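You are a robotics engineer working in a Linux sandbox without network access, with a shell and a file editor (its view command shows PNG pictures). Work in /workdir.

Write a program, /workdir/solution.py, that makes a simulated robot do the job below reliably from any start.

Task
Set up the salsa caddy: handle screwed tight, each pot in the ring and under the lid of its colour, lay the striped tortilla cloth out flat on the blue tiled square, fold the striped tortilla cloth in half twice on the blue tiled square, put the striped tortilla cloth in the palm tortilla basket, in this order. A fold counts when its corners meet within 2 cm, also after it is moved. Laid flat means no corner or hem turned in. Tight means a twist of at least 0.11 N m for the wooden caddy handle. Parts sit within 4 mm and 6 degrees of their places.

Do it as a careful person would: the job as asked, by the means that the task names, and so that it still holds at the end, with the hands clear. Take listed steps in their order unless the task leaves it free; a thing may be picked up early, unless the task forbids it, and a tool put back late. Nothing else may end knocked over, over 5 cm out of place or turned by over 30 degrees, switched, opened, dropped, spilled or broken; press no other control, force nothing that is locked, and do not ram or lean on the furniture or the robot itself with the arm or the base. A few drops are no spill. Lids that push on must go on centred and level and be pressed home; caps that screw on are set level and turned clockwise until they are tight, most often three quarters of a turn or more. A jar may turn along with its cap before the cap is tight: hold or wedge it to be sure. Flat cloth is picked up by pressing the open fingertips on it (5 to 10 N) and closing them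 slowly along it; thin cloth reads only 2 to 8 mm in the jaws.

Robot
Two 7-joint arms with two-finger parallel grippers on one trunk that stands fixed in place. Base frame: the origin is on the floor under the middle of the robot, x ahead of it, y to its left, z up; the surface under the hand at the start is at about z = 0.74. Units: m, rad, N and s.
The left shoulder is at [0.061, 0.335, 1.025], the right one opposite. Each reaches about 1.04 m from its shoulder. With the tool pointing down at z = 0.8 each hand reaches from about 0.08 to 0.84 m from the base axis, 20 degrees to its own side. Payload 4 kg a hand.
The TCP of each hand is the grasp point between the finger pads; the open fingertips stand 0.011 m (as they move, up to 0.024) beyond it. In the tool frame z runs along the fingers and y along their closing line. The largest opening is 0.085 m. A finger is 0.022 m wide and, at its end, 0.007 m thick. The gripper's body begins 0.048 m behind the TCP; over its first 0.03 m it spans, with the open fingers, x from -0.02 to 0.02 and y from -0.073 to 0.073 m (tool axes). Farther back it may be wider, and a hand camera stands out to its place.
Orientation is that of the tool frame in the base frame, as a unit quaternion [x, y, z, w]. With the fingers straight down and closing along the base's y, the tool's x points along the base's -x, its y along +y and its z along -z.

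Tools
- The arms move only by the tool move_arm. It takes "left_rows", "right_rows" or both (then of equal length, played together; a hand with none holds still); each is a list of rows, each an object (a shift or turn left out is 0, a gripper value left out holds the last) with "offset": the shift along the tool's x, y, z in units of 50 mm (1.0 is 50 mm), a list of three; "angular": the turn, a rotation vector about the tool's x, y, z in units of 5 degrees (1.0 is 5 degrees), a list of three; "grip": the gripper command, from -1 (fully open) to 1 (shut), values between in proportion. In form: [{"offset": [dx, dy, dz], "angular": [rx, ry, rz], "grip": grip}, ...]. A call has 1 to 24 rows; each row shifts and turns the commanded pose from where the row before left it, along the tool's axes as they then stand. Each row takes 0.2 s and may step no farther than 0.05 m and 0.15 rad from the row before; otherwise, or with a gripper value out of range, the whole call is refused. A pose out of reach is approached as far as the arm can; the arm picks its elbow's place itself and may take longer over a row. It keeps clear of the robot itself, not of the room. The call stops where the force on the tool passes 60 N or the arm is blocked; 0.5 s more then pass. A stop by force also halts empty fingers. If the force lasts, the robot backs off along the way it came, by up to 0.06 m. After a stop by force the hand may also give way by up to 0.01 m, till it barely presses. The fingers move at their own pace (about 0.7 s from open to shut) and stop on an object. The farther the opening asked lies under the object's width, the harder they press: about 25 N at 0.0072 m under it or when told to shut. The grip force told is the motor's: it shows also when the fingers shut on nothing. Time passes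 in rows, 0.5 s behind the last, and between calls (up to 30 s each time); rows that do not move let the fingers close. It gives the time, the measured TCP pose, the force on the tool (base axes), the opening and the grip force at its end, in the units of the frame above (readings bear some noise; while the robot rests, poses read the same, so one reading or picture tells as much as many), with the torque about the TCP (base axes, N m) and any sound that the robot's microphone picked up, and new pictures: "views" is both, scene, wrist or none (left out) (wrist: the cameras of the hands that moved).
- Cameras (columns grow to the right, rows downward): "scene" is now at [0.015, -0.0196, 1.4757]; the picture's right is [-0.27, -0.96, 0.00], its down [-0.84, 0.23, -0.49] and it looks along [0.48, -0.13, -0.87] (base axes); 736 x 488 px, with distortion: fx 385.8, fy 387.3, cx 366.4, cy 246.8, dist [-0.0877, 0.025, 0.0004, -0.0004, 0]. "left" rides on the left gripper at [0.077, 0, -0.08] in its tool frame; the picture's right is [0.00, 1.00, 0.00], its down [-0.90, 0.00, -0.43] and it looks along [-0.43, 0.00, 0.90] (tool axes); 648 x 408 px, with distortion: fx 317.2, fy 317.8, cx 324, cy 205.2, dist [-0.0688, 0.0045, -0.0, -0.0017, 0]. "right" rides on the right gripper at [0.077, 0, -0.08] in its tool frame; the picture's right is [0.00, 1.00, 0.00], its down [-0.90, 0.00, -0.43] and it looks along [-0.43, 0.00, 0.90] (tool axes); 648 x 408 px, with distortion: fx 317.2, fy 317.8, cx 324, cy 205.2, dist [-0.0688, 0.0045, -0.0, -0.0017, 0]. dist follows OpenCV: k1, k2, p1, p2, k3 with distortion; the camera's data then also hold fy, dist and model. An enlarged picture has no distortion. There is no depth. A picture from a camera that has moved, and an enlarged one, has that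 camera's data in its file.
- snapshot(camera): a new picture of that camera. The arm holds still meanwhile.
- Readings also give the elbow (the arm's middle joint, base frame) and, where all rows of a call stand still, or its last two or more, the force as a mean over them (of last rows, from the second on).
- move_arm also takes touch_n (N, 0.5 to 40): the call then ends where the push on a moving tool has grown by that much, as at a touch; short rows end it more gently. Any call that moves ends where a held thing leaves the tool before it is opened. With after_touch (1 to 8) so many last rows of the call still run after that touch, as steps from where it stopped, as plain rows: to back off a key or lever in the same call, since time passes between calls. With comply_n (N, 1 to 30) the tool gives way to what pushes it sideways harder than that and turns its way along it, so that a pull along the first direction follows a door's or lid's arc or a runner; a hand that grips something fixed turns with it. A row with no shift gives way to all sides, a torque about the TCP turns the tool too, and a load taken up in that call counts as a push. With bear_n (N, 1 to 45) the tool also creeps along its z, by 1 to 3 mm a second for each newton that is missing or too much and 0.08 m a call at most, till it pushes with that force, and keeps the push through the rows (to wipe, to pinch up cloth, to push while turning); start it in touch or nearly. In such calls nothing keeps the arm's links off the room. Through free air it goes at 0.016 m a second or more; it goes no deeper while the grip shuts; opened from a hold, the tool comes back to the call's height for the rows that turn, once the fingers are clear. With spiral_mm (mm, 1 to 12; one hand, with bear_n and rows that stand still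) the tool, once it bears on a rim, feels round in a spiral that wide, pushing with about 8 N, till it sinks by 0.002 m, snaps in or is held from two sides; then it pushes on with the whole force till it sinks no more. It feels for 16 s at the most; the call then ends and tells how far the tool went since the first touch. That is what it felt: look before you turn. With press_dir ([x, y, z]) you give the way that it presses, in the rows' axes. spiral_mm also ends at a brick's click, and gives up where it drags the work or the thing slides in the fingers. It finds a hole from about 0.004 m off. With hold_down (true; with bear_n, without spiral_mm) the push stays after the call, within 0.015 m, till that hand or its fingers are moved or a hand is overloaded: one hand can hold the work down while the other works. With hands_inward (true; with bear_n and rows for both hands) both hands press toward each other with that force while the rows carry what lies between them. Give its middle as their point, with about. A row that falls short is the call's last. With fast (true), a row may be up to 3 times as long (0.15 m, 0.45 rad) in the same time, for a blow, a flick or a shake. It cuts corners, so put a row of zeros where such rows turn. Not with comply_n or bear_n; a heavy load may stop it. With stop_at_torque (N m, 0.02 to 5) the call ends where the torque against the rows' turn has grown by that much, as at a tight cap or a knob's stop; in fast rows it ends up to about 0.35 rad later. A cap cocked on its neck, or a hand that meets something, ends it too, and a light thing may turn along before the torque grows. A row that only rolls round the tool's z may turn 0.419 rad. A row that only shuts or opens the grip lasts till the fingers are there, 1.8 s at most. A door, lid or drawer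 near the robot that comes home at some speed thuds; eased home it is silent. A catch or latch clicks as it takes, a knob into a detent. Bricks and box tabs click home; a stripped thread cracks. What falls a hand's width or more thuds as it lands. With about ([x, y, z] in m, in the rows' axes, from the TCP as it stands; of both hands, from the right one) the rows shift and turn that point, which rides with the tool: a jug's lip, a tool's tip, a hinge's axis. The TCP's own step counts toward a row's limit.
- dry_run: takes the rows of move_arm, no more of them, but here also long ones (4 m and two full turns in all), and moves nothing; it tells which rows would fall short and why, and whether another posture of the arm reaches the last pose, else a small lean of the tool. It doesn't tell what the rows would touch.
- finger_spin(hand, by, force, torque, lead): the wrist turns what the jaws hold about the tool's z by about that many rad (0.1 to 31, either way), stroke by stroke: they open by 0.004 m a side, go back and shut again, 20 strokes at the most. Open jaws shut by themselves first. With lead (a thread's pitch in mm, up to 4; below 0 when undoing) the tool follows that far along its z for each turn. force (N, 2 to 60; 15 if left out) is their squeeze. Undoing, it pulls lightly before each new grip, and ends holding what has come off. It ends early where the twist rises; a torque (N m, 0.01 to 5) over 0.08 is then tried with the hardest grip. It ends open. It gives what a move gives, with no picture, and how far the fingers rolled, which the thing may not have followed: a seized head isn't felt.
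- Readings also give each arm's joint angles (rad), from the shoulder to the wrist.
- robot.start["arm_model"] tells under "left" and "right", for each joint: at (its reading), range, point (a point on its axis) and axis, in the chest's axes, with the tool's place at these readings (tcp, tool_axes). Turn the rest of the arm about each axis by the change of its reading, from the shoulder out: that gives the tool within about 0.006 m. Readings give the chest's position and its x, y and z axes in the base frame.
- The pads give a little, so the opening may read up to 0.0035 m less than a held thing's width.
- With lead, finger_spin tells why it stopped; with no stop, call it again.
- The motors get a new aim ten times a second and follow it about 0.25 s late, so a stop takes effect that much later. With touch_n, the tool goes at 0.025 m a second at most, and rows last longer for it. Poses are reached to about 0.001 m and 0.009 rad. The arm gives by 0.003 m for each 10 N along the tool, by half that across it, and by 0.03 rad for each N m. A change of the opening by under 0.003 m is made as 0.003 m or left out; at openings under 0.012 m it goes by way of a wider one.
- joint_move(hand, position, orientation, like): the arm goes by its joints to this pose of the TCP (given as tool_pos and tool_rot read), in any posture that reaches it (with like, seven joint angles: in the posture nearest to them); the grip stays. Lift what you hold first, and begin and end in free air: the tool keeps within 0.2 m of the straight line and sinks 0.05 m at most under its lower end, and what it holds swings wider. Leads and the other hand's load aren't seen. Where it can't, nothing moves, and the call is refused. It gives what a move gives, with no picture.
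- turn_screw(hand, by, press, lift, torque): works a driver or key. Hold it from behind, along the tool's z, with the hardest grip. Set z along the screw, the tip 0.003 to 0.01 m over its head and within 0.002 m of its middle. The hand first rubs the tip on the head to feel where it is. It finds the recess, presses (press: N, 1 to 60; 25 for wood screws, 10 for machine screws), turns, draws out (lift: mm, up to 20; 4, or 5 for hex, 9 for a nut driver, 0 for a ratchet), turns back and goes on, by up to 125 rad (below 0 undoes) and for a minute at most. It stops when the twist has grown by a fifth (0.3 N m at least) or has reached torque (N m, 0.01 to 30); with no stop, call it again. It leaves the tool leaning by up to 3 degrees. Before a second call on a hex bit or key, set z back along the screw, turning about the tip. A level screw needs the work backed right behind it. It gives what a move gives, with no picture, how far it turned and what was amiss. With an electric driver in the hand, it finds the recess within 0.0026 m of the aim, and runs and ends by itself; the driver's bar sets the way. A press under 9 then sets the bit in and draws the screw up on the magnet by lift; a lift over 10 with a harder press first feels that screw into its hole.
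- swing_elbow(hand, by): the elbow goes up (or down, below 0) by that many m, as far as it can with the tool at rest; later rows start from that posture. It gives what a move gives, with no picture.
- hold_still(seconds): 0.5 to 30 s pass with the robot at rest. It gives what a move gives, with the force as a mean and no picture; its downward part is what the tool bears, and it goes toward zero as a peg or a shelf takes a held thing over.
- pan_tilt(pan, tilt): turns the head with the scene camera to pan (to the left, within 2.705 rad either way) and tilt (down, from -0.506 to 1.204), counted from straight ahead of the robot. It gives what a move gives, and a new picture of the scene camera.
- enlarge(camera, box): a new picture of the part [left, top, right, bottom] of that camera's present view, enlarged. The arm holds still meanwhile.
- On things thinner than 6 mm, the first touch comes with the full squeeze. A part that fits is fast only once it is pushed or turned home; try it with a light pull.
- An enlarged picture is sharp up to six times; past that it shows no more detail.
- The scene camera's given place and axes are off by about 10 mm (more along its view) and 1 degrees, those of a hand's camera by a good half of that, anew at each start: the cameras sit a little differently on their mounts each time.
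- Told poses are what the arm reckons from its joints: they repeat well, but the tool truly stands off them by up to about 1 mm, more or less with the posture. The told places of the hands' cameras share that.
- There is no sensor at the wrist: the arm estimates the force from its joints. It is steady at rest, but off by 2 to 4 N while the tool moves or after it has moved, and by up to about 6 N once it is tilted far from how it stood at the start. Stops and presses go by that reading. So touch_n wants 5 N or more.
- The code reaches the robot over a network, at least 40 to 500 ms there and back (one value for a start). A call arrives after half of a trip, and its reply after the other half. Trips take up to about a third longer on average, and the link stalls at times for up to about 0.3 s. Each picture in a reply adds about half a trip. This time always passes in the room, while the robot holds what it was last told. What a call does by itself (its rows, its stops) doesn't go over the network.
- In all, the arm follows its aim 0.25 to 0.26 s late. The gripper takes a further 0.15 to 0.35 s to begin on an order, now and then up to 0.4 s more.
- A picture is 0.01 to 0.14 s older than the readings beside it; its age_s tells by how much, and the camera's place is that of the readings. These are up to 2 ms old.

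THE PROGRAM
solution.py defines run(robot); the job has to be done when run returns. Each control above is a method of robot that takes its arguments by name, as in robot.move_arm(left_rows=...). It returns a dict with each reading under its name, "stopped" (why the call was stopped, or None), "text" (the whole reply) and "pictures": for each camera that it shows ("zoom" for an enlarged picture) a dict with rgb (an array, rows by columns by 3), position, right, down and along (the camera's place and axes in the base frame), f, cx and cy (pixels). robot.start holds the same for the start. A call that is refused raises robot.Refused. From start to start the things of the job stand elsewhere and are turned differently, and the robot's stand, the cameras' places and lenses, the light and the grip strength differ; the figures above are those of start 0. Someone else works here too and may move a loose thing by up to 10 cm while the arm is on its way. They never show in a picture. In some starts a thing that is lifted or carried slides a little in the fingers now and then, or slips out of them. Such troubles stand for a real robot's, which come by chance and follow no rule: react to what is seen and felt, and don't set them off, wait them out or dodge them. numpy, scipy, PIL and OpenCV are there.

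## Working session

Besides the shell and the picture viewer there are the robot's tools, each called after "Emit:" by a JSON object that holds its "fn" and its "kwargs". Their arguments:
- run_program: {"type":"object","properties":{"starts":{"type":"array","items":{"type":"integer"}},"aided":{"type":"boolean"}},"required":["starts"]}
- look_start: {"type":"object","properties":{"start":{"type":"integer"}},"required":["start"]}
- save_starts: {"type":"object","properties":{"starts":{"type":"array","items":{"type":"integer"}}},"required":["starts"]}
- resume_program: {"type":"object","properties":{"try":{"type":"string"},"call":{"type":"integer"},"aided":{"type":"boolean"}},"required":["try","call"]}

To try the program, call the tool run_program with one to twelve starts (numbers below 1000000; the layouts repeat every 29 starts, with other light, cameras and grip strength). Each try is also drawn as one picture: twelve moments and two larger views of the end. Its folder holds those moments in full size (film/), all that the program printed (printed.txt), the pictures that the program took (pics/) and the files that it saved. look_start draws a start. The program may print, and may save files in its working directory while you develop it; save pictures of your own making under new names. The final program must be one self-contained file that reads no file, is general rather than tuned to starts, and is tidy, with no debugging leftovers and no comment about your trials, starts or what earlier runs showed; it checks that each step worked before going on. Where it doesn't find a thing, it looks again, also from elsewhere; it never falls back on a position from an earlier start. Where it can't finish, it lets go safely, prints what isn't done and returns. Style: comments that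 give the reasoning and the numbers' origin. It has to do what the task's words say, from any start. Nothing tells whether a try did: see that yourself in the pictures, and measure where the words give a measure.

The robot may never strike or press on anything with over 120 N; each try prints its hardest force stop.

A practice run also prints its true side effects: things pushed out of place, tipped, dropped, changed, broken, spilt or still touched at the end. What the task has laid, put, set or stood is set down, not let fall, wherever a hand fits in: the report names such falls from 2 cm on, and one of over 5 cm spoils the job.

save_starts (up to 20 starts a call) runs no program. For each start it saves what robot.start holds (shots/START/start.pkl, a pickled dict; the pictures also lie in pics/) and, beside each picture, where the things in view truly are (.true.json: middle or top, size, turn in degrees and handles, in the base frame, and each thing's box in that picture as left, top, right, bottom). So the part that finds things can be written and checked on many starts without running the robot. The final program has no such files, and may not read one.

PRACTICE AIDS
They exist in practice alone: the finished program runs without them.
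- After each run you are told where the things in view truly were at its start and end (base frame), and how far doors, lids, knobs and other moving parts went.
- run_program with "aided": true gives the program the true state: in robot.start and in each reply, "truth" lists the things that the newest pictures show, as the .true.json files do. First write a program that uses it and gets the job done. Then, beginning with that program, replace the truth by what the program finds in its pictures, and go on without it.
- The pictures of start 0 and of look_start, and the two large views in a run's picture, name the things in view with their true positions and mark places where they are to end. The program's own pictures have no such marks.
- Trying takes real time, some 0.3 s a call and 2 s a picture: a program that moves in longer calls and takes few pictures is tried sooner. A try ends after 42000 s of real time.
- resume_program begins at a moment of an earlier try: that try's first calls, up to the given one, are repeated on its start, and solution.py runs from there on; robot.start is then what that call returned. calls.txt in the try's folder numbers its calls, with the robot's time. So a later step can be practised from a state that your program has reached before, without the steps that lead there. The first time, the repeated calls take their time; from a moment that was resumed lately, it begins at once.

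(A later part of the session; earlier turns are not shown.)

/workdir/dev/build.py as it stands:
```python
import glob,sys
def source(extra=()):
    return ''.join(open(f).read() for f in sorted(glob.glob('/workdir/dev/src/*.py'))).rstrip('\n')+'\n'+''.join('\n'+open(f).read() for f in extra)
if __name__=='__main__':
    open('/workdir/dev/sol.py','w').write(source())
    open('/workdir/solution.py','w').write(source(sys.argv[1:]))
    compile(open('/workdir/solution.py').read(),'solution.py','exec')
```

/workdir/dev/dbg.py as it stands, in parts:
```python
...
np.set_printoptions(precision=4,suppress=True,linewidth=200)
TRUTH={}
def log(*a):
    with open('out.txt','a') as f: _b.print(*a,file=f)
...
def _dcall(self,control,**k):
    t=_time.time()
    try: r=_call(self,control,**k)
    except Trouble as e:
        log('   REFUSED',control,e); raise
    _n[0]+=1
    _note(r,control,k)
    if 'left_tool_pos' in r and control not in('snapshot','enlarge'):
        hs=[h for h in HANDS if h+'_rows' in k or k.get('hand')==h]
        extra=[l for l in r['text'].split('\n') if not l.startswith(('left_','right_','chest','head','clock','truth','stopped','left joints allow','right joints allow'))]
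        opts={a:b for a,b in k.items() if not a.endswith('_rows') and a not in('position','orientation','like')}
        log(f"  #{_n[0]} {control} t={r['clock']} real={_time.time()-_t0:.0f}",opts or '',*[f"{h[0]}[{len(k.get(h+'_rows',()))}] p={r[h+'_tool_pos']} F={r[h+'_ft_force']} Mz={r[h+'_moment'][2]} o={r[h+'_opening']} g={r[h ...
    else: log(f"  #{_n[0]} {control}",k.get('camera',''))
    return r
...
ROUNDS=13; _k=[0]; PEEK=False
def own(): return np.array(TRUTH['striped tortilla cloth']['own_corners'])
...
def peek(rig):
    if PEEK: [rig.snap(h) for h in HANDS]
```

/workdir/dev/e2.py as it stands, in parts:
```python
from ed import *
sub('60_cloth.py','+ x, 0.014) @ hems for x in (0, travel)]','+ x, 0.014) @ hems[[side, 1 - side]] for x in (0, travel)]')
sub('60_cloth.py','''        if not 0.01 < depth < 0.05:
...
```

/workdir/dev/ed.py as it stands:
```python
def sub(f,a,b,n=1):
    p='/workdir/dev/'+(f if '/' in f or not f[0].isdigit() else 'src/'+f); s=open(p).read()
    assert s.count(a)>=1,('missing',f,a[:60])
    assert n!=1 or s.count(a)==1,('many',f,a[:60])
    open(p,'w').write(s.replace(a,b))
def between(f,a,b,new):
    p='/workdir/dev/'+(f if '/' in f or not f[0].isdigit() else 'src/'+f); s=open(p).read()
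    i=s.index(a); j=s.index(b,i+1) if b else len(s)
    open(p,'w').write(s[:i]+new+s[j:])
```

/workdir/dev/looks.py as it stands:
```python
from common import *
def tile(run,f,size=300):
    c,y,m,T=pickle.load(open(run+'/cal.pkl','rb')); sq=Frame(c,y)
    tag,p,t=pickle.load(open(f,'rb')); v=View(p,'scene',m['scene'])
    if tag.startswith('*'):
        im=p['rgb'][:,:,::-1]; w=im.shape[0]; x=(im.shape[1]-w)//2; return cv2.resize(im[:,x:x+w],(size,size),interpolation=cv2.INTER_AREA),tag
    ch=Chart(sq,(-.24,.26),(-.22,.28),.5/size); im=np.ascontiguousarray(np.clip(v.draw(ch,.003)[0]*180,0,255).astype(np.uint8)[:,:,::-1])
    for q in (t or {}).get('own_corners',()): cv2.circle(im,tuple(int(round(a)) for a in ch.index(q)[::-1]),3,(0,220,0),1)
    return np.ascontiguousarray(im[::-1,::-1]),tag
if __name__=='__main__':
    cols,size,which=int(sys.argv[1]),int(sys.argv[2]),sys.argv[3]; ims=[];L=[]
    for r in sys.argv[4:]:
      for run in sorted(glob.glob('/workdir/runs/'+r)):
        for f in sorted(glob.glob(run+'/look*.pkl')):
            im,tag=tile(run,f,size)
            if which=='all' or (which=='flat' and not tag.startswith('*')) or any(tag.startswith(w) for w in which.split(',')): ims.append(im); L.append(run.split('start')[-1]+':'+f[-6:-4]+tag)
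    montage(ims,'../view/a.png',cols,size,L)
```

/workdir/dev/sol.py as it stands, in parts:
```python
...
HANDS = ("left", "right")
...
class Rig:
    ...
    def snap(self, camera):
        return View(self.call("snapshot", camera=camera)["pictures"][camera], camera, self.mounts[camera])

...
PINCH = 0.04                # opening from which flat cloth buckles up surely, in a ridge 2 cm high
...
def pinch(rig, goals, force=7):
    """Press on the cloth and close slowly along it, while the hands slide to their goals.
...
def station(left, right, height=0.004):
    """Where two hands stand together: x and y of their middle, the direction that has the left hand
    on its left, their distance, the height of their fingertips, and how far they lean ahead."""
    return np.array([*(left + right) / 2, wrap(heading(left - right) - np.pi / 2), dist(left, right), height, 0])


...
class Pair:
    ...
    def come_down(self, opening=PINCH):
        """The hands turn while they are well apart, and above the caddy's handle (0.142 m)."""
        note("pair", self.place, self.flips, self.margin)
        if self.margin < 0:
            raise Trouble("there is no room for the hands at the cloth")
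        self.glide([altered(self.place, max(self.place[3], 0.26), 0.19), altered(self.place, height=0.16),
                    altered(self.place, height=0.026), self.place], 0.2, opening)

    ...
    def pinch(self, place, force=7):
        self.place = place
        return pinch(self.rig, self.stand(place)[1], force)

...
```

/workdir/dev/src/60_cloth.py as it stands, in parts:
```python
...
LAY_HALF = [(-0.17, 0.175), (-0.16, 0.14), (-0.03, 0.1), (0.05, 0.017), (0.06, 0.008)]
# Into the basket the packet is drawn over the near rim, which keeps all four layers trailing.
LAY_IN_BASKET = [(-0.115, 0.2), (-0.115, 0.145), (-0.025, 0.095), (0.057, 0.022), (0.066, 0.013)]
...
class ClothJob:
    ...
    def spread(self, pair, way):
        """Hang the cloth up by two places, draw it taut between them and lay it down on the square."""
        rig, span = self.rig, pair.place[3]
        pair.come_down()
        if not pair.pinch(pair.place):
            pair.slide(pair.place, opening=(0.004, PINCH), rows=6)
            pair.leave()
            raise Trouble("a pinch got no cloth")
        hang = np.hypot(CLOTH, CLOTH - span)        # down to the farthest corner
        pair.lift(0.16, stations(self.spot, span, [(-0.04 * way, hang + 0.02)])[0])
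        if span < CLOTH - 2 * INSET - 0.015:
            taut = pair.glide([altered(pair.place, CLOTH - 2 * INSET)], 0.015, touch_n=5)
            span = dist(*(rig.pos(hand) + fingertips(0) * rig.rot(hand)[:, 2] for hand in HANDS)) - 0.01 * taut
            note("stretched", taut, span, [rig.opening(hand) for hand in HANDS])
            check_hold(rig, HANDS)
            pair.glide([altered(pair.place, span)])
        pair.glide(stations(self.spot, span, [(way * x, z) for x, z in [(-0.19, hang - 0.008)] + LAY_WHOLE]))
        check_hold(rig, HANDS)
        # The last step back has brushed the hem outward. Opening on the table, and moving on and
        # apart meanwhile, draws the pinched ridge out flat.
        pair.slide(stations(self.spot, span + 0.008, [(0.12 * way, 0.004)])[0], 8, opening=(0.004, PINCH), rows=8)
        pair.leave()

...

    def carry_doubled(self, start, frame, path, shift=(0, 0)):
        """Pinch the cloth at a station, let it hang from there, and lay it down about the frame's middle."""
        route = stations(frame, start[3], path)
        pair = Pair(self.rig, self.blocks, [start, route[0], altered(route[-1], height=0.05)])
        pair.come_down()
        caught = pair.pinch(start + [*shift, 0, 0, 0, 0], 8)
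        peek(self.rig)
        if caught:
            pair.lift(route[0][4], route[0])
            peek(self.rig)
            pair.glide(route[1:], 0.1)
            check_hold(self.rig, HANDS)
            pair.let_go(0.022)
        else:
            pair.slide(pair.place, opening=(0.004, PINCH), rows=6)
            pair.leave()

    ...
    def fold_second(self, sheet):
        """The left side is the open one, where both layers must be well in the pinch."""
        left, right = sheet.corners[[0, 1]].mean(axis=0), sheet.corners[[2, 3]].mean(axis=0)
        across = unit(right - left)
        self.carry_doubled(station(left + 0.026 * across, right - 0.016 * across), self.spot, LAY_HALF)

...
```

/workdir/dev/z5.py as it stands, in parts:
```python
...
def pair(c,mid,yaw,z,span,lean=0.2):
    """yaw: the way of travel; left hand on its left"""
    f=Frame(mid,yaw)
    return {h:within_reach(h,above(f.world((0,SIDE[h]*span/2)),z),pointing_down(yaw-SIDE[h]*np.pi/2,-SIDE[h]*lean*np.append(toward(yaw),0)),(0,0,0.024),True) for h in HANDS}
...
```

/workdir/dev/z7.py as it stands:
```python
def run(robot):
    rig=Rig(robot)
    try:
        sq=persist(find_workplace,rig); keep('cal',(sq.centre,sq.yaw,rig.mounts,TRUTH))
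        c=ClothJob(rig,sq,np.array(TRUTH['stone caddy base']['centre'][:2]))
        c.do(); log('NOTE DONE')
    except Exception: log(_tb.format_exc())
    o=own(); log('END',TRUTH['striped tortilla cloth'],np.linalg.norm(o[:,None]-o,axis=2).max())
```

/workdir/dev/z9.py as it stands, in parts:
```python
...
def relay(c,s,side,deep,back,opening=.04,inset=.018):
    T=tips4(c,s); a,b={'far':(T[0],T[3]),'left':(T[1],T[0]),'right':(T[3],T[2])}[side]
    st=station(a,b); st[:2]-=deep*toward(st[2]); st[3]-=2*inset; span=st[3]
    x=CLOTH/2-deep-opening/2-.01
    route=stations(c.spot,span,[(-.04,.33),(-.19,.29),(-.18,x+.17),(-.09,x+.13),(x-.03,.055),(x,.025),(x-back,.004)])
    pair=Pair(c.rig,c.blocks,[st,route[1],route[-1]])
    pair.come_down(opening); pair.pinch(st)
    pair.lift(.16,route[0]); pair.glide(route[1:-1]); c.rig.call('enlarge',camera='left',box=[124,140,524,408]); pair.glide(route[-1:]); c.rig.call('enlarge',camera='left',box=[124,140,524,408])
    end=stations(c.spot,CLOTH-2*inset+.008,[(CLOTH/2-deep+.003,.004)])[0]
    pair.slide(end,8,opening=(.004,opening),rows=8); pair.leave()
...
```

```bash
cd /workdir/dev && cat lk.py | head -30; python3 lk.py 4 450 072 123:3-7 124:5-8 125:4-6; grep -h "NOTE look" ../runs/072_start12[345]/out.txt | cut -c1-200
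```

```text
"""lk.py COLS SIZE RUNPREFIX start:look,look ..."""
from looks import *
import re
def pinches(run):
    out={};k=0;last=''
    for l in open(run+'/out.txt'):
        if l.startswith('NOTE look'): k=int(l.split()[2])
        if l.startswith('  #'): last=l
        if l.startswith('NOTE pinch'): out.setdefault(k,[]).extend((eval(p),float(o)) for p,o in re.findall(r'p=(\[.*?\]).*? o=([-\d.e]+)',last))
    return out
cols,size=int(sys.argv[1]),int(sys.argv[2]); ims=[];L=[]
for a in sys.argv[4:]:
    s,ks=a.split(':'); run=f'/workdir/runs/{sys.argv[3]}_start{s}' if sys.argv[3]!='-' else glob.glob(f'/workdir/runs/{s}*')[0]; P=pinches(run)
    c,y,m,T=pickle.load(open(run+'/cal.pkl','rb')); sq=Frame(c,y)
    if '-' in ks: ks=','.join(map(str,range(int(ks.split('-')[0]),int(ks.split('-')[1])+1)))
    for k in ks.split(','):
        if not os.path.exists(f'{run}/look{int(k):02d}.pkl'): continue
        tag,p,t=pickle.load(open(f'{run}/look{int(k):02d}.pkl','rb'))
        if tag=='*': ims.append(tile(run,f'{run}/look{int(k):02d}.pkl',size)[0]); L.append(f'{s}:{k}'); continue
        v=View(p,'scene',m['scene']); ch=Chart(sq,(-.19,.19),(-.19,.19),.38/size)
        im=np.ascontiguousarray(np.clip(v.draw(ch,.003)[0]*170,0,255).astype(np.uint8)[:size,:size,::-1][::-1,::-1])
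        px=lambda q:tuple(size-1-int(round(a)) for a in ch.index(q)[::-1])
        for i,q in enumerate(t['own_corners'] if t else ()):
            col=(0,160,0) if q[2]<.7425 else (255,0,0); cv2.circle(im,px(q),2,col,1); cv2.putText(im,'ABCD'[i],px(q),0,.45,col,1)
        for q,o in P.get(int(k),()): cv2.drawMarker(im,px(q),(0,0,0),cv2.MARKER_CROSS,10,1)
        ims.append(im); L.append(f"{s}:{k} {t['lies_open'] if t else ''} "+' '.join('%.1f'%(o*1e3) for q,o in P.get(int(k),())))
montage(ims,'../view/a.png',cols,size,L)
NOTE look 1 None 0.26 [[355, 346, 19], [306, 426, 2], [189, 407, 14], [271, 330, 1]]
NOTE look 2 open 0.35 sides [200. 203. 128. 190.] blunt [11. 22. 22.  6.] 0.33 [[84, 11, 11], [11, 48, 0], [20, 150, 4], [153, 105, 20]]
NOTE look 3 open 0.90 sides [287. 283. 258. 292.] blunt [ 4.  8. 12.  3.] 0.92 [[114, -117, 1], [-148, -102, 1], [-185, 160, 1], [102, 177, 1]]
NOTE look 4 open 0.92 sides [282. 274. 286. 289.] blunt [5. 5. 8. 7.] 0.94 [[128, -134, 1], [-146, -115, 1], [-160, 149, 2], [127, 157, 1]]
NOTE look 5 open 0.95 sides [289. 290. 285. 284.] blunt [4. 3. 9. 6.] 0.96 [[125, -133, 1], [-146, -120, 1], [-164, 161, 1], [127, 157, 1]]
NOTE look 6 open 0.96 sides [291. 286. 285. 293.] blunt [4. 2. 4. 2.] 0.98 [[142, -137, 1], [-144, -122, 1], [-148, 164, 1], [147, 160, 1]]
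NOTE look 7 open 0.49 sides [292. 146. 293. 144.] blunt [5. 4. 4. 0.] 0.51 [[151, 80, 1], [-132, 68, 9], [-146, 88, 11], [148, 85, 1]]
NOTE look 1 open 0.05 sides [175.  39. 162.  25.] blunt [13.  3.  8.  0.] 0.24 [[320, 308, 7], [266, 383, 1], [135, 258, 1], [244, 316, 21]]
NOTE look 2 open 0.31 sides [277. 112. 223. 112.] blunt [15. 23.  6. 22.] 0.3 [[4, 2, 1], [-12, 21, 1], [153, 154, 4], [75, 42, 29]]
NOTE look 3 open 0.48 sides [225. 196. 232. 162.] blunt [2. 5. 1. 1.] 0.48 [[-114, -65, 1], [-78, 64, 2], [99, 58, 5], [65, -72, 3]]
NOTE look 4 open 0.74 sides [256. 252. 287. 227.] blunt [ 4. 26. 11.  5.] 0.74 [[188, -84, 11], [-97, -74, 1], [-12, 114, 22], [175, 81, 7]]
NOTE look 5 open 0.89 sides [263. 264. 296. 293.] blunt [ 1. 11. 13.  8.] 0.89 [[148, 148, 15], [143, -139, 1], [-146, -128, 1], [-90, 150, 2]]
NOTE look 6 open 0.98 sides [296. 286. 287. 294.] blunt [ 1. 10.  6.  4.] 0.97 [[161, 153, 5], [139, -137, 1], [-147, -126, 1], [-127, 162, 1]]
NOTE look 7 open 0.99 sides [295. 295. 287. 291.] blunt [1. 4. 3. 4.] 0.99 [[160, 153, 6], [139, -135, 1], [-151, -128, 1], [-134, 168, 2]]
NOTE look 8 open 0.50 sides [302. 142. 300. 144.] blunt [ 2. 11.  4.  7.] 0.5 [[153, 71, 8], [143, 69, 3], [-152, 63, 1], [-141, 73, 3]]
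NOTE look 1 open 0.03 sides [62. 46. 88. 42.] blunt [ 1. 10.  2. 21.] 0.25 [[330, 296, 1], [285, 354, 5], [152, 332, 1], [199, 254, 1]]
NOTE look 2 open 0.28 sides [132. 175. 136. 190.] blunt [17. 16. 10.  0.] 0.26 [[121, 9, 6], [9, 81, 3], [60, 132, 3], [108, 83, 19]]
NOTE look 3 open 0.53 sides [141. 278. 276. 197.] blunt [19. 10.  4.  5.] 0.51 [[94, -35, 1], [-125, -120, 0], [-107, 98, 1], [39, 115, 4]]
NOTE look 4 open 0.69 sides [248. 210. 286. 232.] blunt [1. 4. 5. 8.] 0.69 [[159, -93, 1], [-127, -94, 1], [-106, 70, 3], [144, 73, 2]]
NOTE look 5 open 1.00 sides [291. 296. 290. 287.] blunt [5. 4. 9. 3.] 0.97 [[143, 168, 1], [141, -123, 1], [-144, -120, 13], [-145, 168, 7]]
NOTE look 6 open 0.50 sides [294. 145. 298. 146.] blunt [5. 6. 5. 0.] 0.51 [[150, 86, 1], [149, 79, 1], [-142, 80, 1], [-140, 88, 5]]
```

View /workdir/view/a.png

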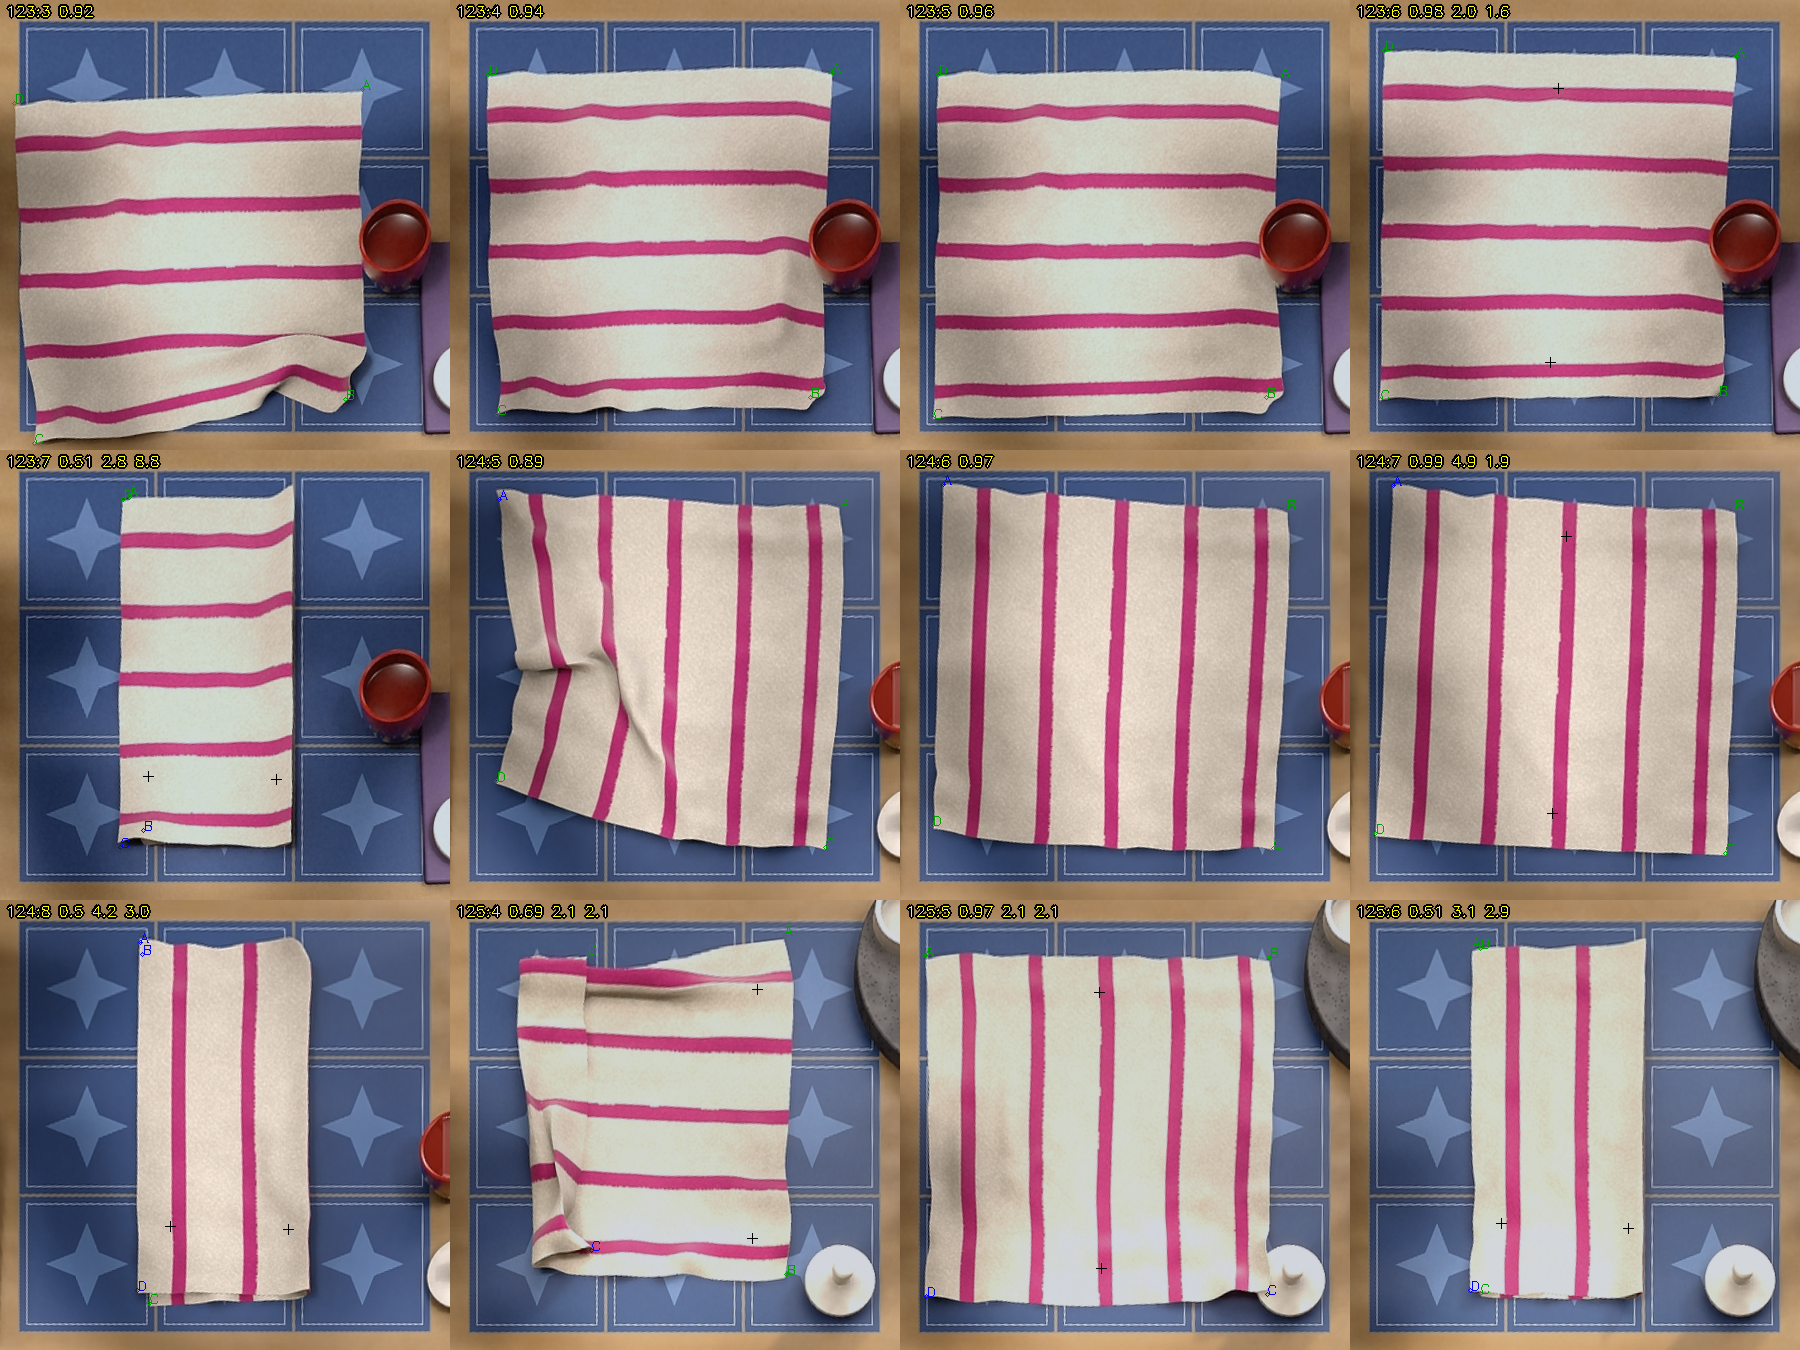

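```bash
cd /workdir/dev && cat > e3.py <<'EOF'
from ed import *
sub('60_cloth.py','def carry_doubled(self, start, frame, path, shift=(0, 0)):','def carry_doubled(self, start, frame, path, opening=PINCH, force=8, shift=(0, 0)):')
sub('60_cloth.py','''        pair.come_down()
        caught = pair.pinch(start + [*shift, 0, 0, 0, 0], 8)
''','''        pair.come_down(opening)
        caught = pair.pinch(start + [*shift, 0, 0, 0, 0], force)
''')
sub('60_cloth.py','station(left + 0.026 * across, right - 0.016 * across), self.spot, LAY_HALF)','station(left + 0.028 * across, right - 0.016 * across), self.spot, LAY_QUARTER, 0.06, 16)')
sub('60_cloth.py','# Into the basket the packet','LAY_QUARTER = [(-0.17, 0.165), (-0.16, 0.13), (-0.035, 0.09), (0.035, 0.017), (0.048, 0.008)]\n# Into the basket the packet')
sub('dbg.py','''    if PEEK: [rig.snap(h) for h in HANDS]''','''    if PEEK:
        rig.snap('left'); log('PEEK',((own()-TRUTH['blue tiled square'].get('top',TRUTH['blue tiled square'].get('centre')))*1000).round().astype(int).tolist())''')
sub('dbg.py','''    t=_time.time()
''','''    if _time.time()-_t0>REAL: raise TimeoutError()
''')
sub('dbg.py','TRUTH={}','TRUTH={}; REAL=5000')
EOF
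python3 e3.py && cat > z8.py <<'EOF'
PEEK=True; REAL=2700; ROUNDS=16
EOF
python3 build.py dbg.py z7.py z8.py
```

```text
(no output)
```

Emit:
{"fn": "run_program", "kwargs": {"starts": [130,132,133,140,159,161,162,169], "aided": true}}

```text
start 130: the program ran to its end; ended at 382 s after 174 calls; force stops 0; side effects: none; picture: runs/073_start130/film.png
truly, at the start (base frame, m): stone caddy base middle [0.559, -0.22, 0.756], turned -84.0 degrees; red salsa pot middle [0.363, -0.186, 0.769], turned 141.0 degrees; red pot lid middle [0.283, -0.288, 0.763], turned -88.0 degrees; green salsa pot middle [0.275, -0.47, 0.769], turned 65.0 degrees; green pot lid middle [0.285, -0.366, 0.763], turned -88.0 degrees; white cream pot middle [0.365, -0.363, 0.769], turned -88.0 degrees; white pot lid middle [0.28, -0.21, 0.763], turned -88.0 degrees; wooden caddy handle middle [0.357, -0.442, 0.81], turned -88.0 degrees; striped tortilla cloth middle [0.605, 0.383, 0.756], its own corners [[0.729, 0.35, 0.766], [0.675, 0.429, 0.743], [0.564, 0.349, 0.747], [0.629, 0.351, 0.747]], 24% lying open; blue tiled square top [0.415, 0.03, 0.74], turned 90.0 degrees; tortilla basket top [0.34, 0.361, 0.745], turned -88.0 degrees; palm tortilla basket middle [0.34, 0.361, 0.76], turned -88.0 degrees; caddy leaflet middle [0.821, -0.075, 0.873], turned -90.0 degrees; purple prep board middle [0.324, -0.322, 0.744], turned -88.0 degrees
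truly, at the end (base frame, m): stone caddy base middle [0.559, -0.22, 0.756], turned -84.0 degrees; red salsa pot middle [0.363, -0.186, 0.769], turned 141.0 degrees; red pot lid middle [0.283, -0.288, 0.763], turned -88.0 degrees; green salsa pot middle [0.275, -0.47, 0.769], turned 65.0 degrees; green pot lid middle [0.285, -0.366, 0.763], turned -88.0 degrees; white cream pot middle [0.365, -0.363, 0.769], turned -88.0 degrees; white pot lid middle [0.28, -0.21, 0.763], turned -88.0 degrees; wooden caddy handle middle [0.357, -0.442, 0.81], turned -88.0 degrees; striped tortilla cloth middle [0.375, 0.055, 0.744], its own corners [[0.312, 0.13, 0.741], [0.311, 0.119, 0.742], [0.3, 0.123, 0.741], [0.3, 0.12, 0.742]], 26% lying open; blue tiled square top [0.415, 0.03, 0.74], turned 90.0 degrees; tortilla basket top [0.34, 0.361, 0.745], turned -88.0 degrees; palm tortilla basket middle [0.34, 0.361, 0.76], turned -88.0 degrees; purple prep board middle [0.324, -0.322, 0.744], turned -88.0 degrees

start 132: the program ran to its end; ended at 312 s after 147 calls; force stops 0; side effects: none; picture: runs/073_start132/film.png
truly, at the start (base frame, m): stone caddy base middle [0.585, -0.22, 0.756], turned -90.0 degrees; red salsa pot middle [0.423, -0.136, 0.769], turned -94.0 degrees; red pot lid middle [0.322, -0.246, 0.763], turned -91.0 degrees; green salsa pot middle [0.402, -0.247, 0.769], turned -91.0 degrees; green pot lid middle [0.276, -0.321, 0.762], turned -172.0 degrees; white cream pot middle [0.401, -0.325, 0.769], turned -91.0 degrees; white pot lid middle [0.323, -0.168, 0.763], turned -91.0 degrees; wooden caddy handle middle [0.39, -0.403, 0.81], turned -91.0 degrees; striped tortilla cloth middle [0.668, 0.474, 0.757], its own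 corners [[0.78, 0.442, 0.75], [0.714, 0.498, 0.742], [0.665, 0.478, 0.771], [0.723, 0.442, 0.779]], 20% lying open; blue tiled square top [0.465, 0.08, 0.74], turned 90.0 degrees; tortilla basket top [0.393, 0.397, 0.745], turned -87.0 degrees; palm tortilla basket middle [0.393, 0.397, 0.76], turned -87.0 degrees; purple prep board middle [0.362, -0.283, 0.744], turned -91.0 degrees; caddy leaflet middle [0.835, 0.104, 0.873], turned -86.0 degrees
truly, at the end (base frame, m): stone caddy base middle [0.585, -0.22, 0.756], turned -90.0 degrees; red salsa pot middle [0.423, -0.136, 0.769], turned -94.0 degrees; red pot lid middle [0.322, -0.246, 0.763], turned -91.0 degrees; green salsa pot middle [0.402, -0.247, 0.769], turned -91.0 degrees; green pot lid middle [0.276, -0.321, 0.762], turned -172.0 degrees; white cream pot middle [0.401, -0.325, 0.769], turned -91.0 degrees; white pot lid middle [0.323, -0.168, 0.763], turned -91.0 degrees; wooden caddy handle middle [0.39, -0.403, 0.81], turned -91.0 degrees; striped tortilla cloth middle [0.468, 0.085, 0.746], its own corners [[0.426, 0.17, 0.743], [0.387, 0.135, 0.741], [0.398, 0.16, 0.741], [0.4, 0.157, 0.749]], 26% lying open; blue tiled square top [0.465, 0.08, 0.74], turned 90.0 degrees; tortilla basket top [0.393, 0.397, 0.745], turned -87.0 degrees; palm tortilla basket middle [0.393, 0.397, 0.76], turned -87.0 degrees; purple prep board middle [0.362, -0.283, 0.744], turned -91.0 degrees

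start 133: the program ran to its end; ended at 522 s after 191 calls; force stops 0; side effects: tortilla cloth is still touched; picture: runs/073_start133/film.png
truly, at the start (base frame, m): stone caddy base middle [0.546, -0.374, 0.756], turned 176.0 degrees; red salsa pot middle [0.387, -0.33, 0.769], turned 163.0 degrees; red pot lid middle [0.286, -0.434, 0.763], turned -91.0 degrees; green salsa pot middle [0.366, -0.435, 0.769], turned -91.0 degrees; green pot lid middle [0.279, -0.573, 0.763], turned -56.0 degrees; white cream pot middle [0.365, -0.513, 0.769], turned -91.0 degrees; white pot lid middle [0.283, -0.349, 0.763], turned -58.0 degrees; wooden caddy handle middle [0.355, -0.591, 0.81], turned -91.0 degrees; striped tortilla cloth middle [0.617, 0.272, 0.758], its own corners [[0.746, 0.277, 0.743], [0.654, 0.31, 0.741], [0.538, 0.228, 0.741], [0.678, 0.244, 0.774]], 20% lying open; blue tiled square top [0.415, -0.12, 0.74], turned 90.0 degrees; tortilla basket top [0.332, 0.186, 0.745], turned -96.0 degrees; palm tortilla basket middle [0.332, 0.186, 0.76], turned -96.0 degrees; purple prep board middle [0.326, -0.471, 0.744], turned -91.0 degrees
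truly, at the end (base frame, m): stone caddy base middle [0.546, -0.374, 0.756], turned 176.0 degrees; red salsa pot middle [0.387, -0.33, 0.769], turned 163.0 degrees; red pot lid middle [0.286, -0.434, 0.763], turned -91.0 degrees; green salsa pot middle [0.366, -0.435, 0.769], turned -91.0 degrees; green pot lid middle [0.279, -0.573, 0.763], turned -56.0 degrees; white cream pot middle [0.365, -0.513, 0.769], turned -91.0 degrees; white pot lid middle [0.283, -0.349, 0.763], turned -58.0 degrees; wooden caddy handle middle [0.355, -0.591, 0.81], turned -91.0 degrees; striped tortilla cloth middle [0.388, -0.088, 0.935], its own corners [[0.441, -0.199, 1.015], [0.421, -0.2, 0.777], [0.395, -0.087, 0.859], [0.37, 0.05, 1.029]], 13% lying open; blue tiled square top [0.415, -0.12, 0.74], turned 90.0 degrees; tortilla basket top [0.332, 0.186, 0.745], turned -96.0 degrees; palm tortilla basket middle [0.332, 0.186, 0.76], turned -96.0 degrees; purple prep board middle [0.326, -0.471, 0.744], turned -91.0 degrees

start 140: the program ran to its end; ended at 508 s after 226 calls; force stops 0; side effects: none; picture: runs/073_start140/film.png
truly, at the start (base frame, m): stone caddy base middle [0.603, -0.377, 0.756], turned -107.0 degrees; red salsa pot middle [0.461, -0.173, 0.765], turned 123.0 degrees; red pot lid middle [0.323, -0.286, 0.763], turned -90.0 degrees; green salsa pot middle [0.274, -0.446, 0.767], turned -101.0 degrees; green pot lid middle [0.322, -0.364, 0.763], turned -90.0 degrees; white cream pot middle [0.402, -0.364, 0.769], turned -90.0 degrees; white pot lid middle [0.323, -0.208, 0.763], turned -90.0 degrees; wooden caddy handle middle [0.392, -0.442, 0.81], turned -90.0 degrees; striped tortilla cloth middle [0.651, 0.43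, 0.758], its own corners [[0.774, 0.419, 0.741], [0.714, 0.461, 0.747], [0.612, 0.415, 0.741], [0.701, 0.395, 0.767]], 20% lying open; blue tiled square top [0.465, 0.03, 0.74], turned 90.0 degrees; tortilla basket top [0.385, 0.345, 0.745], turned -89.0 degrees; purple prep board middle [0.362, -0.322, 0.744], turned -90.0 degrees; palm tortilla basket middle [0.385, 0.345, 0.76], turned -89.0 degrees
truly, at the end (base frame, m): stone caddy base middle [0.603, -0.377, 0.756], turned -107.0 degrees; red salsa pot middle [0.461, -0.173, 0.765], turned 123.0 degrees; red pot lid middle [0.323, -0.286, 0.763], turned -90.0 degrees; green salsa pot middle [0.274, -0.446, 0.767], turned -101.0 degrees; green pot lid middle [0.322, -0.364, 0.763], turned -90.0 degrees; white cream pot middle [0.402, -0.364, 0.769], turned -90.0 degrees; white pot lid middle [0.323, -0.208, 0.763], turned -90.0 degrees; wooden caddy handle middle [0.392, -0.442, 0.81], turned -90.0 degrees; striped tortilla cloth middle [0.431, 0.031, 0.746], its own corners [[0.339, 0.076, 0.741], [0.37, 0.095, 0.741], [0.353, 0.086, 0.741], [0.346, 0.077, 0.741]], 25% lying open; blue tiled square top [0.465, 0.03, 0.74], turned 90.0 degrees; tortilla basket top [0.385, 0.345, 0.745], turned -89.0 degrees; palm tortilla basket middle [0.385, 0.345, 0.76], turned -89.0 degrees; purple prep board middle [0.362, -0.322, 0.744], turned -90.0 degrees

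start 159: the program ran to its end; ended at 488 s after 201 calls; force stops 0; side effects: tortilla cloth is still touched; picture: runs/073_start159/film.png
truly, at the start (base frame, m): stone caddy base middle [0.559, -0.22, 0.756], turned -84.0 degrees; red salsa pot middle [0.363, -0.186, 0.769], turned 141.0 degrees; red pot lid middle [0.283, -0.288, 0.763], turned -88.0 degrees; green salsa pot middle [0.275, -0.47, 0.769], turned 65.0 degrees; green pot lid middle [0.285, -0.366, 0.763], turned -88.0 degrees; white cream pot middle [0.365, -0.363, 0.769], turned -88.0 degrees; white pot lid middle [0.28, -0.21, 0.763], turned -88.0 degrees; wooden caddy handle middle [0.357, -0.442, 0.81], turned -88.0 degrees; striped tortilla cloth middle [0.605, 0.383, 0.756], its own corners [[0.729, 0.35, 0.766], [0.675, 0.429, 0.743], [0.564, 0.349, 0.747], [0.629, 0.351, 0.747]], 24% lying open; blue tiled square top [0.415, 0.03, 0.74], turned 90.0 degrees; tortilla basket top [0.34, 0.361, 0.745], turned -88.0 degrees; purple prep board middle [0.324, -0.322, 0.744], turned -88.0 degrees; palm tortilla basket middle [0.34, 0.361, 0.76], turned -88.0 degrees; caddy leaflet middle [0.821, -0.075, 0.873], turned -90.0 degrees
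truly, at the end (base frame, m): stone caddy base middle [0.559, -0.22, 0.756], turned -84.0 degrees; red salsa pot middle [0.363, -0.186, 0.769], turned 141.0 degrees; red pot lid middle [0.283, -0.288, 0.763], turned -88.0 degrees; green salsa pot middle [0.275, -0.47, 0.769], turned 65.0 degrees; green pot lid middle [0.285, -0.366, 0.763], turned -88.0 degrees; white cream pot middle [0.365, -0.363, 0.769], turned -88.0 degrees; white pot lid middle [0.28, -0.21, 0.763], turned -88.0 degrees; wooden caddy handle middle [0.357, -0.442, 0.81], turned -88.0 degrees; striped tortilla cloth middle [0.258, -0.04, 0.989], its own corners [[0.342, -0.061, 1.122], [0.29, -0.038, 0.916], [0.289, -0.019, 0.813], [0.206, -0.1, 0.912]], 13% lying open; blue tiled square top [0.415, 0.03, 0.74], turned 90.0 degrees; tortilla basket top [0.34, 0.361, 0.745], turned -88.0 degrees; purple prep board middle [0.324, -0.322, 0.744], turned -88.0 degrees

start 161: the program ran to its end; ended at 267 s after 131 calls; force stops 0; side effects: none; picture: runs/073_start161/film.png
truly, at the start (base frame, m): stone caddy base middle [0.585, -0.22, 0.756], turned -90.0 degrees; red salsa pot middle [0.423, -0.136, 0.769], turned -94.0 degrees; red pot lid middle [0.322, -0.246, 0.763], turned -91.0 degrees; green salsa pot middle [0.402, -0.247, 0.769], turned -91.0 degrees; green pot lid middle [0.276, -0.321, 0.762], turned -172.0 degrees; white cream pot middle [0.401, -0.325, 0.769], turned -91.0 degrees; white pot lid middle [0.323, -0.168, 0.763], turned -91.0 degrees; wooden caddy handle middle [0.39, -0.403, 0.81], turned -91.0 degrees; striped tortilla cloth middle [0.668, 0.474, 0.757], its own corners [[0.78, 0.442, 0.75], [0.714, 0.498, 0.742], [0.665,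 0.478, 0.771], [0.723, 0.442, 0.779]], 20% lying open; blue tiled square top [0.465, 0.08, 0.74], turned 90.0 degrees; tortilla basket top [0.393, 0.397, 0.745], turned -87.0 degrees; palm tortilla basket middle [0.393, 0.397, 0.76], turned -87.0 degrees; purple prep board middle [0.362, -0.283, 0.744], turned -91.0 degrees; caddy leaflet middle [0.835, 0.104, 0.873], turned -86.0 degrees
truly, at the end (base frame, m): stone caddy base middle [0.585, -0.22, 0.756], turned -90.0 degrees; red salsa pot middle [0.423, -0.136, 0.769], turned -94.0 degrees; red pot lid middle [0.322, -0.246, 0.763], turned -91.0 degrees; green salsa pot middle [0.402, -0.247, 0.769], turned -91.0 degrees; green pot lid middle [0.276, -0.321, 0.762], turned -172.0 degrees; white cream pot middle [0.401, -0.325, 0.769], turned -91.0 degrees; white pot lid middle [0.323, -0.168, 0.763], turned -91.0 degrees; wooden caddy handle middle [0.39, -0.403, 0.81], turned -91.0 degrees; striped tortilla cloth middle [0.459, 0.068, 0.745], its own corners [[0.607, 0.155, 0.741], [0.317, 0.138, 0.746], [0.298, 0.063, 0.741], [0.584, 0.15, 0.741]], 51% lying open; blue tiled square top [0.465, 0.08, 0.74], turned 90.0 degrees; tortilla basket top [0.393, 0.397, 0.745], turned -87.0 degrees; palm tortilla basket middle [0.393, 0.397, 0.76], turned -87.0 degrees; purple prep board middle [0.362, -0.283, 0.744], turned -91.0 degrees

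start 162: the program ran to its end; ended at 514 s after 194 calls; force stops 0; side effects: tortilla cloth is still touched; picture: runs/073_start162/film.png
truly, at the start (base frame, m): stone caddy base middle [0.546, -0.374, 0.756], turned 176.0 degrees; red salsa pot middle [0.387, -0.33, 0.769], turned 163.0 degrees; red pot lid middle [0.286, -0.434, 0.763], turned -91.0 degrees; green salsa pot middle [0.366, -0.435, 0.769], turned -91.0 degrees; green pot lid middle [0.279, -0.573, 0.763], turned -56.0 degrees; white cream pot middle [0.365, -0.513, 0.769], turned -91.0 degrees; white pot lid middle [0.283, -0.349, 0.763], turned -58.0 degrees; wooden caddy handle middle [0.355, -0.591, 0.81], turned -91.0 degrees; striped tortilla cloth middle [0.617, 0.272, 0.758], its own corners [[0.746, 0.277, 0.743], [0.654, 0.31, 0.741], [0.538, 0.228, 0.741], [0.678, 0.244, 0.774]], 20% lying open; blue tiled square top [0.415, -0.12, 0.74], turned 90.0 degrees; tortilla basket top [0.332, 0.186, 0.745], turned -96.0 degrees; palm tortilla basket middle [0.332, 0.186, 0.76], turned -96.0 degrees; purple prep board middle [0.326, -0.471, 0.744], turned -91.0 degrees; caddy leaflet middle [0.814, -0.194, 0.873], turned -81.0 degrees
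truly, at the end (base frame, m): stone caddy base middle [0.546, -0.374, 0.756], turned 176.0 degrees; red salsa pot middle [0.387, -0.33, 0.769], turned 163.0 degrees; red pot lid middle [0.286, -0.434, 0.763], turned -91.0 degrees; green salsa pot middle [0.366, -0.435, 0.769], turned -91.0 degrees; green pot lid middle [0.279, -0.573, 0.763], turned -56.0 degrees; white cream pot middle [0.365, -0.513, 0.769], turned -91.0 degrees; white pot lid middle [0.283, -0.349, 0.763], turned -58.0 degrees; wooden caddy handle middle [0.355, -0.591, 0.81], turned -91.0 degrees; striped tortilla cloth middle [0.521, 0.007, 0.749], its own corners [[0.441, -0.034, 0.754], [0.573, 0.087, 0.741], [0.517, -0.044, 0.741], [0.554, 0.038, 0.741]], 28% lying open; blue tiled square top [0.415, -0.12, 0.74], turned 90.0 degrees; tortilla basket top [0.332, 0.186, 0.745], turned -96.0 degrees; palm tortilla basket middle [0.332, 0.186, 0.76], turned -96.0 degrees; purple prep board middle [0.326, -0.471, 0.744], turned -91.0 degrees; caddy leaflet middle [0.814, -0.194, 0.873], turned -81.0 degrees

start 169: the program ran to its end; ended at 515 s after 213 calls; force stops 0; side effects: tortilla cloth is still touched; picture: runs/073_start169/film.png
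truly, at the start (base frame, m): stone caddy base middle [0.603, -0.377, 0.756], turned -107.0 degrees; red salsa pot middle [0.461, -0.173, 0.765], turned 123.0 degrees; red pot lid middle [0.323, -0.286, 0.763], turned -90.0 degrees; green salsa pot middle [0.274, -0.446, 0.767], turned -101.0 degrees; green pot lid middle [0.322, -0.364, 0.763], turned -90.0 degrees; white cream pot middle [0.402, -0.364, 0.769], turned -90.0 degrees; white pot lid middle [0.323, -0.208, 0.763], turned -90.0 degrees; wooden caddy handle middle [0.392, -0.442, 0.81], turned -90.0 degrees; striped tortilla cloth middle [0.651, 0.43, 0.758], its own corners [[0.774, 0.419, 0.741], [0.714, 0.461, 0.747], [0.612, 0.415, 0.741], [0.701, 0.395, 0.767]], 20% lying open; blue tiled square top [0.465, 0.03, 0.74], turned 90.0 degrees; tortilla basket top [0.385, 0.345, 0.745], turned -89.0 degrees; palm tortilla basket middle [0.385, 0.345, 0.76], turned -89.0 degrees; purple prep board middle [0.362, -0.322, 0.744], turned -90.0 degrees
truly, at the end (base frame, m): stone caddy base middle [0.603, -0.377, 0.756], turned -107.0 degrees; red salsa pot middle [0.461, -0.173, 0.765], turned 123.0 degrees; red pot lid middle [0.323, -0.286, 0.763], turned -90.0 degrees; green salsa pot middle [0.274, -0.446, 0.767], turned -101.0 degrees; green pot lid middle [0.322, -0.364, 0.763], turned -90.0 degrees; white cream pot middle [0.402, -0.364, 0.769], turned -90.0 degrees; white pot lid middle [0.323, -0.208, 0.763], turned -90.0 degrees; wooden caddy handle middle [0.392, -0.442, 0.81], turned -90.0 degrees; striped tortilla cloth middle [0.464, 0.042, 0.747], its own corners [[0.397, 0.127, 0.741], [0.404, 0.125, 0.742], [0.424, 0.119, 0.741], [0.389, 0.089, 0.741]], 24% lying open; blue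 tiled square top [0.465, 0.03, 0.74], turned 90.0 degrees; tortilla basket top [0.385, 0.345, 0.745], turned -89.0 degrees; palm tortilla basket middle [0.385, 0.345, 0.76], turned -89.0 degrees; caddy leaflet middle [0.848, 0.004, 0.873], turned -97.0 degrees; purple prep board middle [0.362, -0.322, 0.744], turned -90.0 degrees
```

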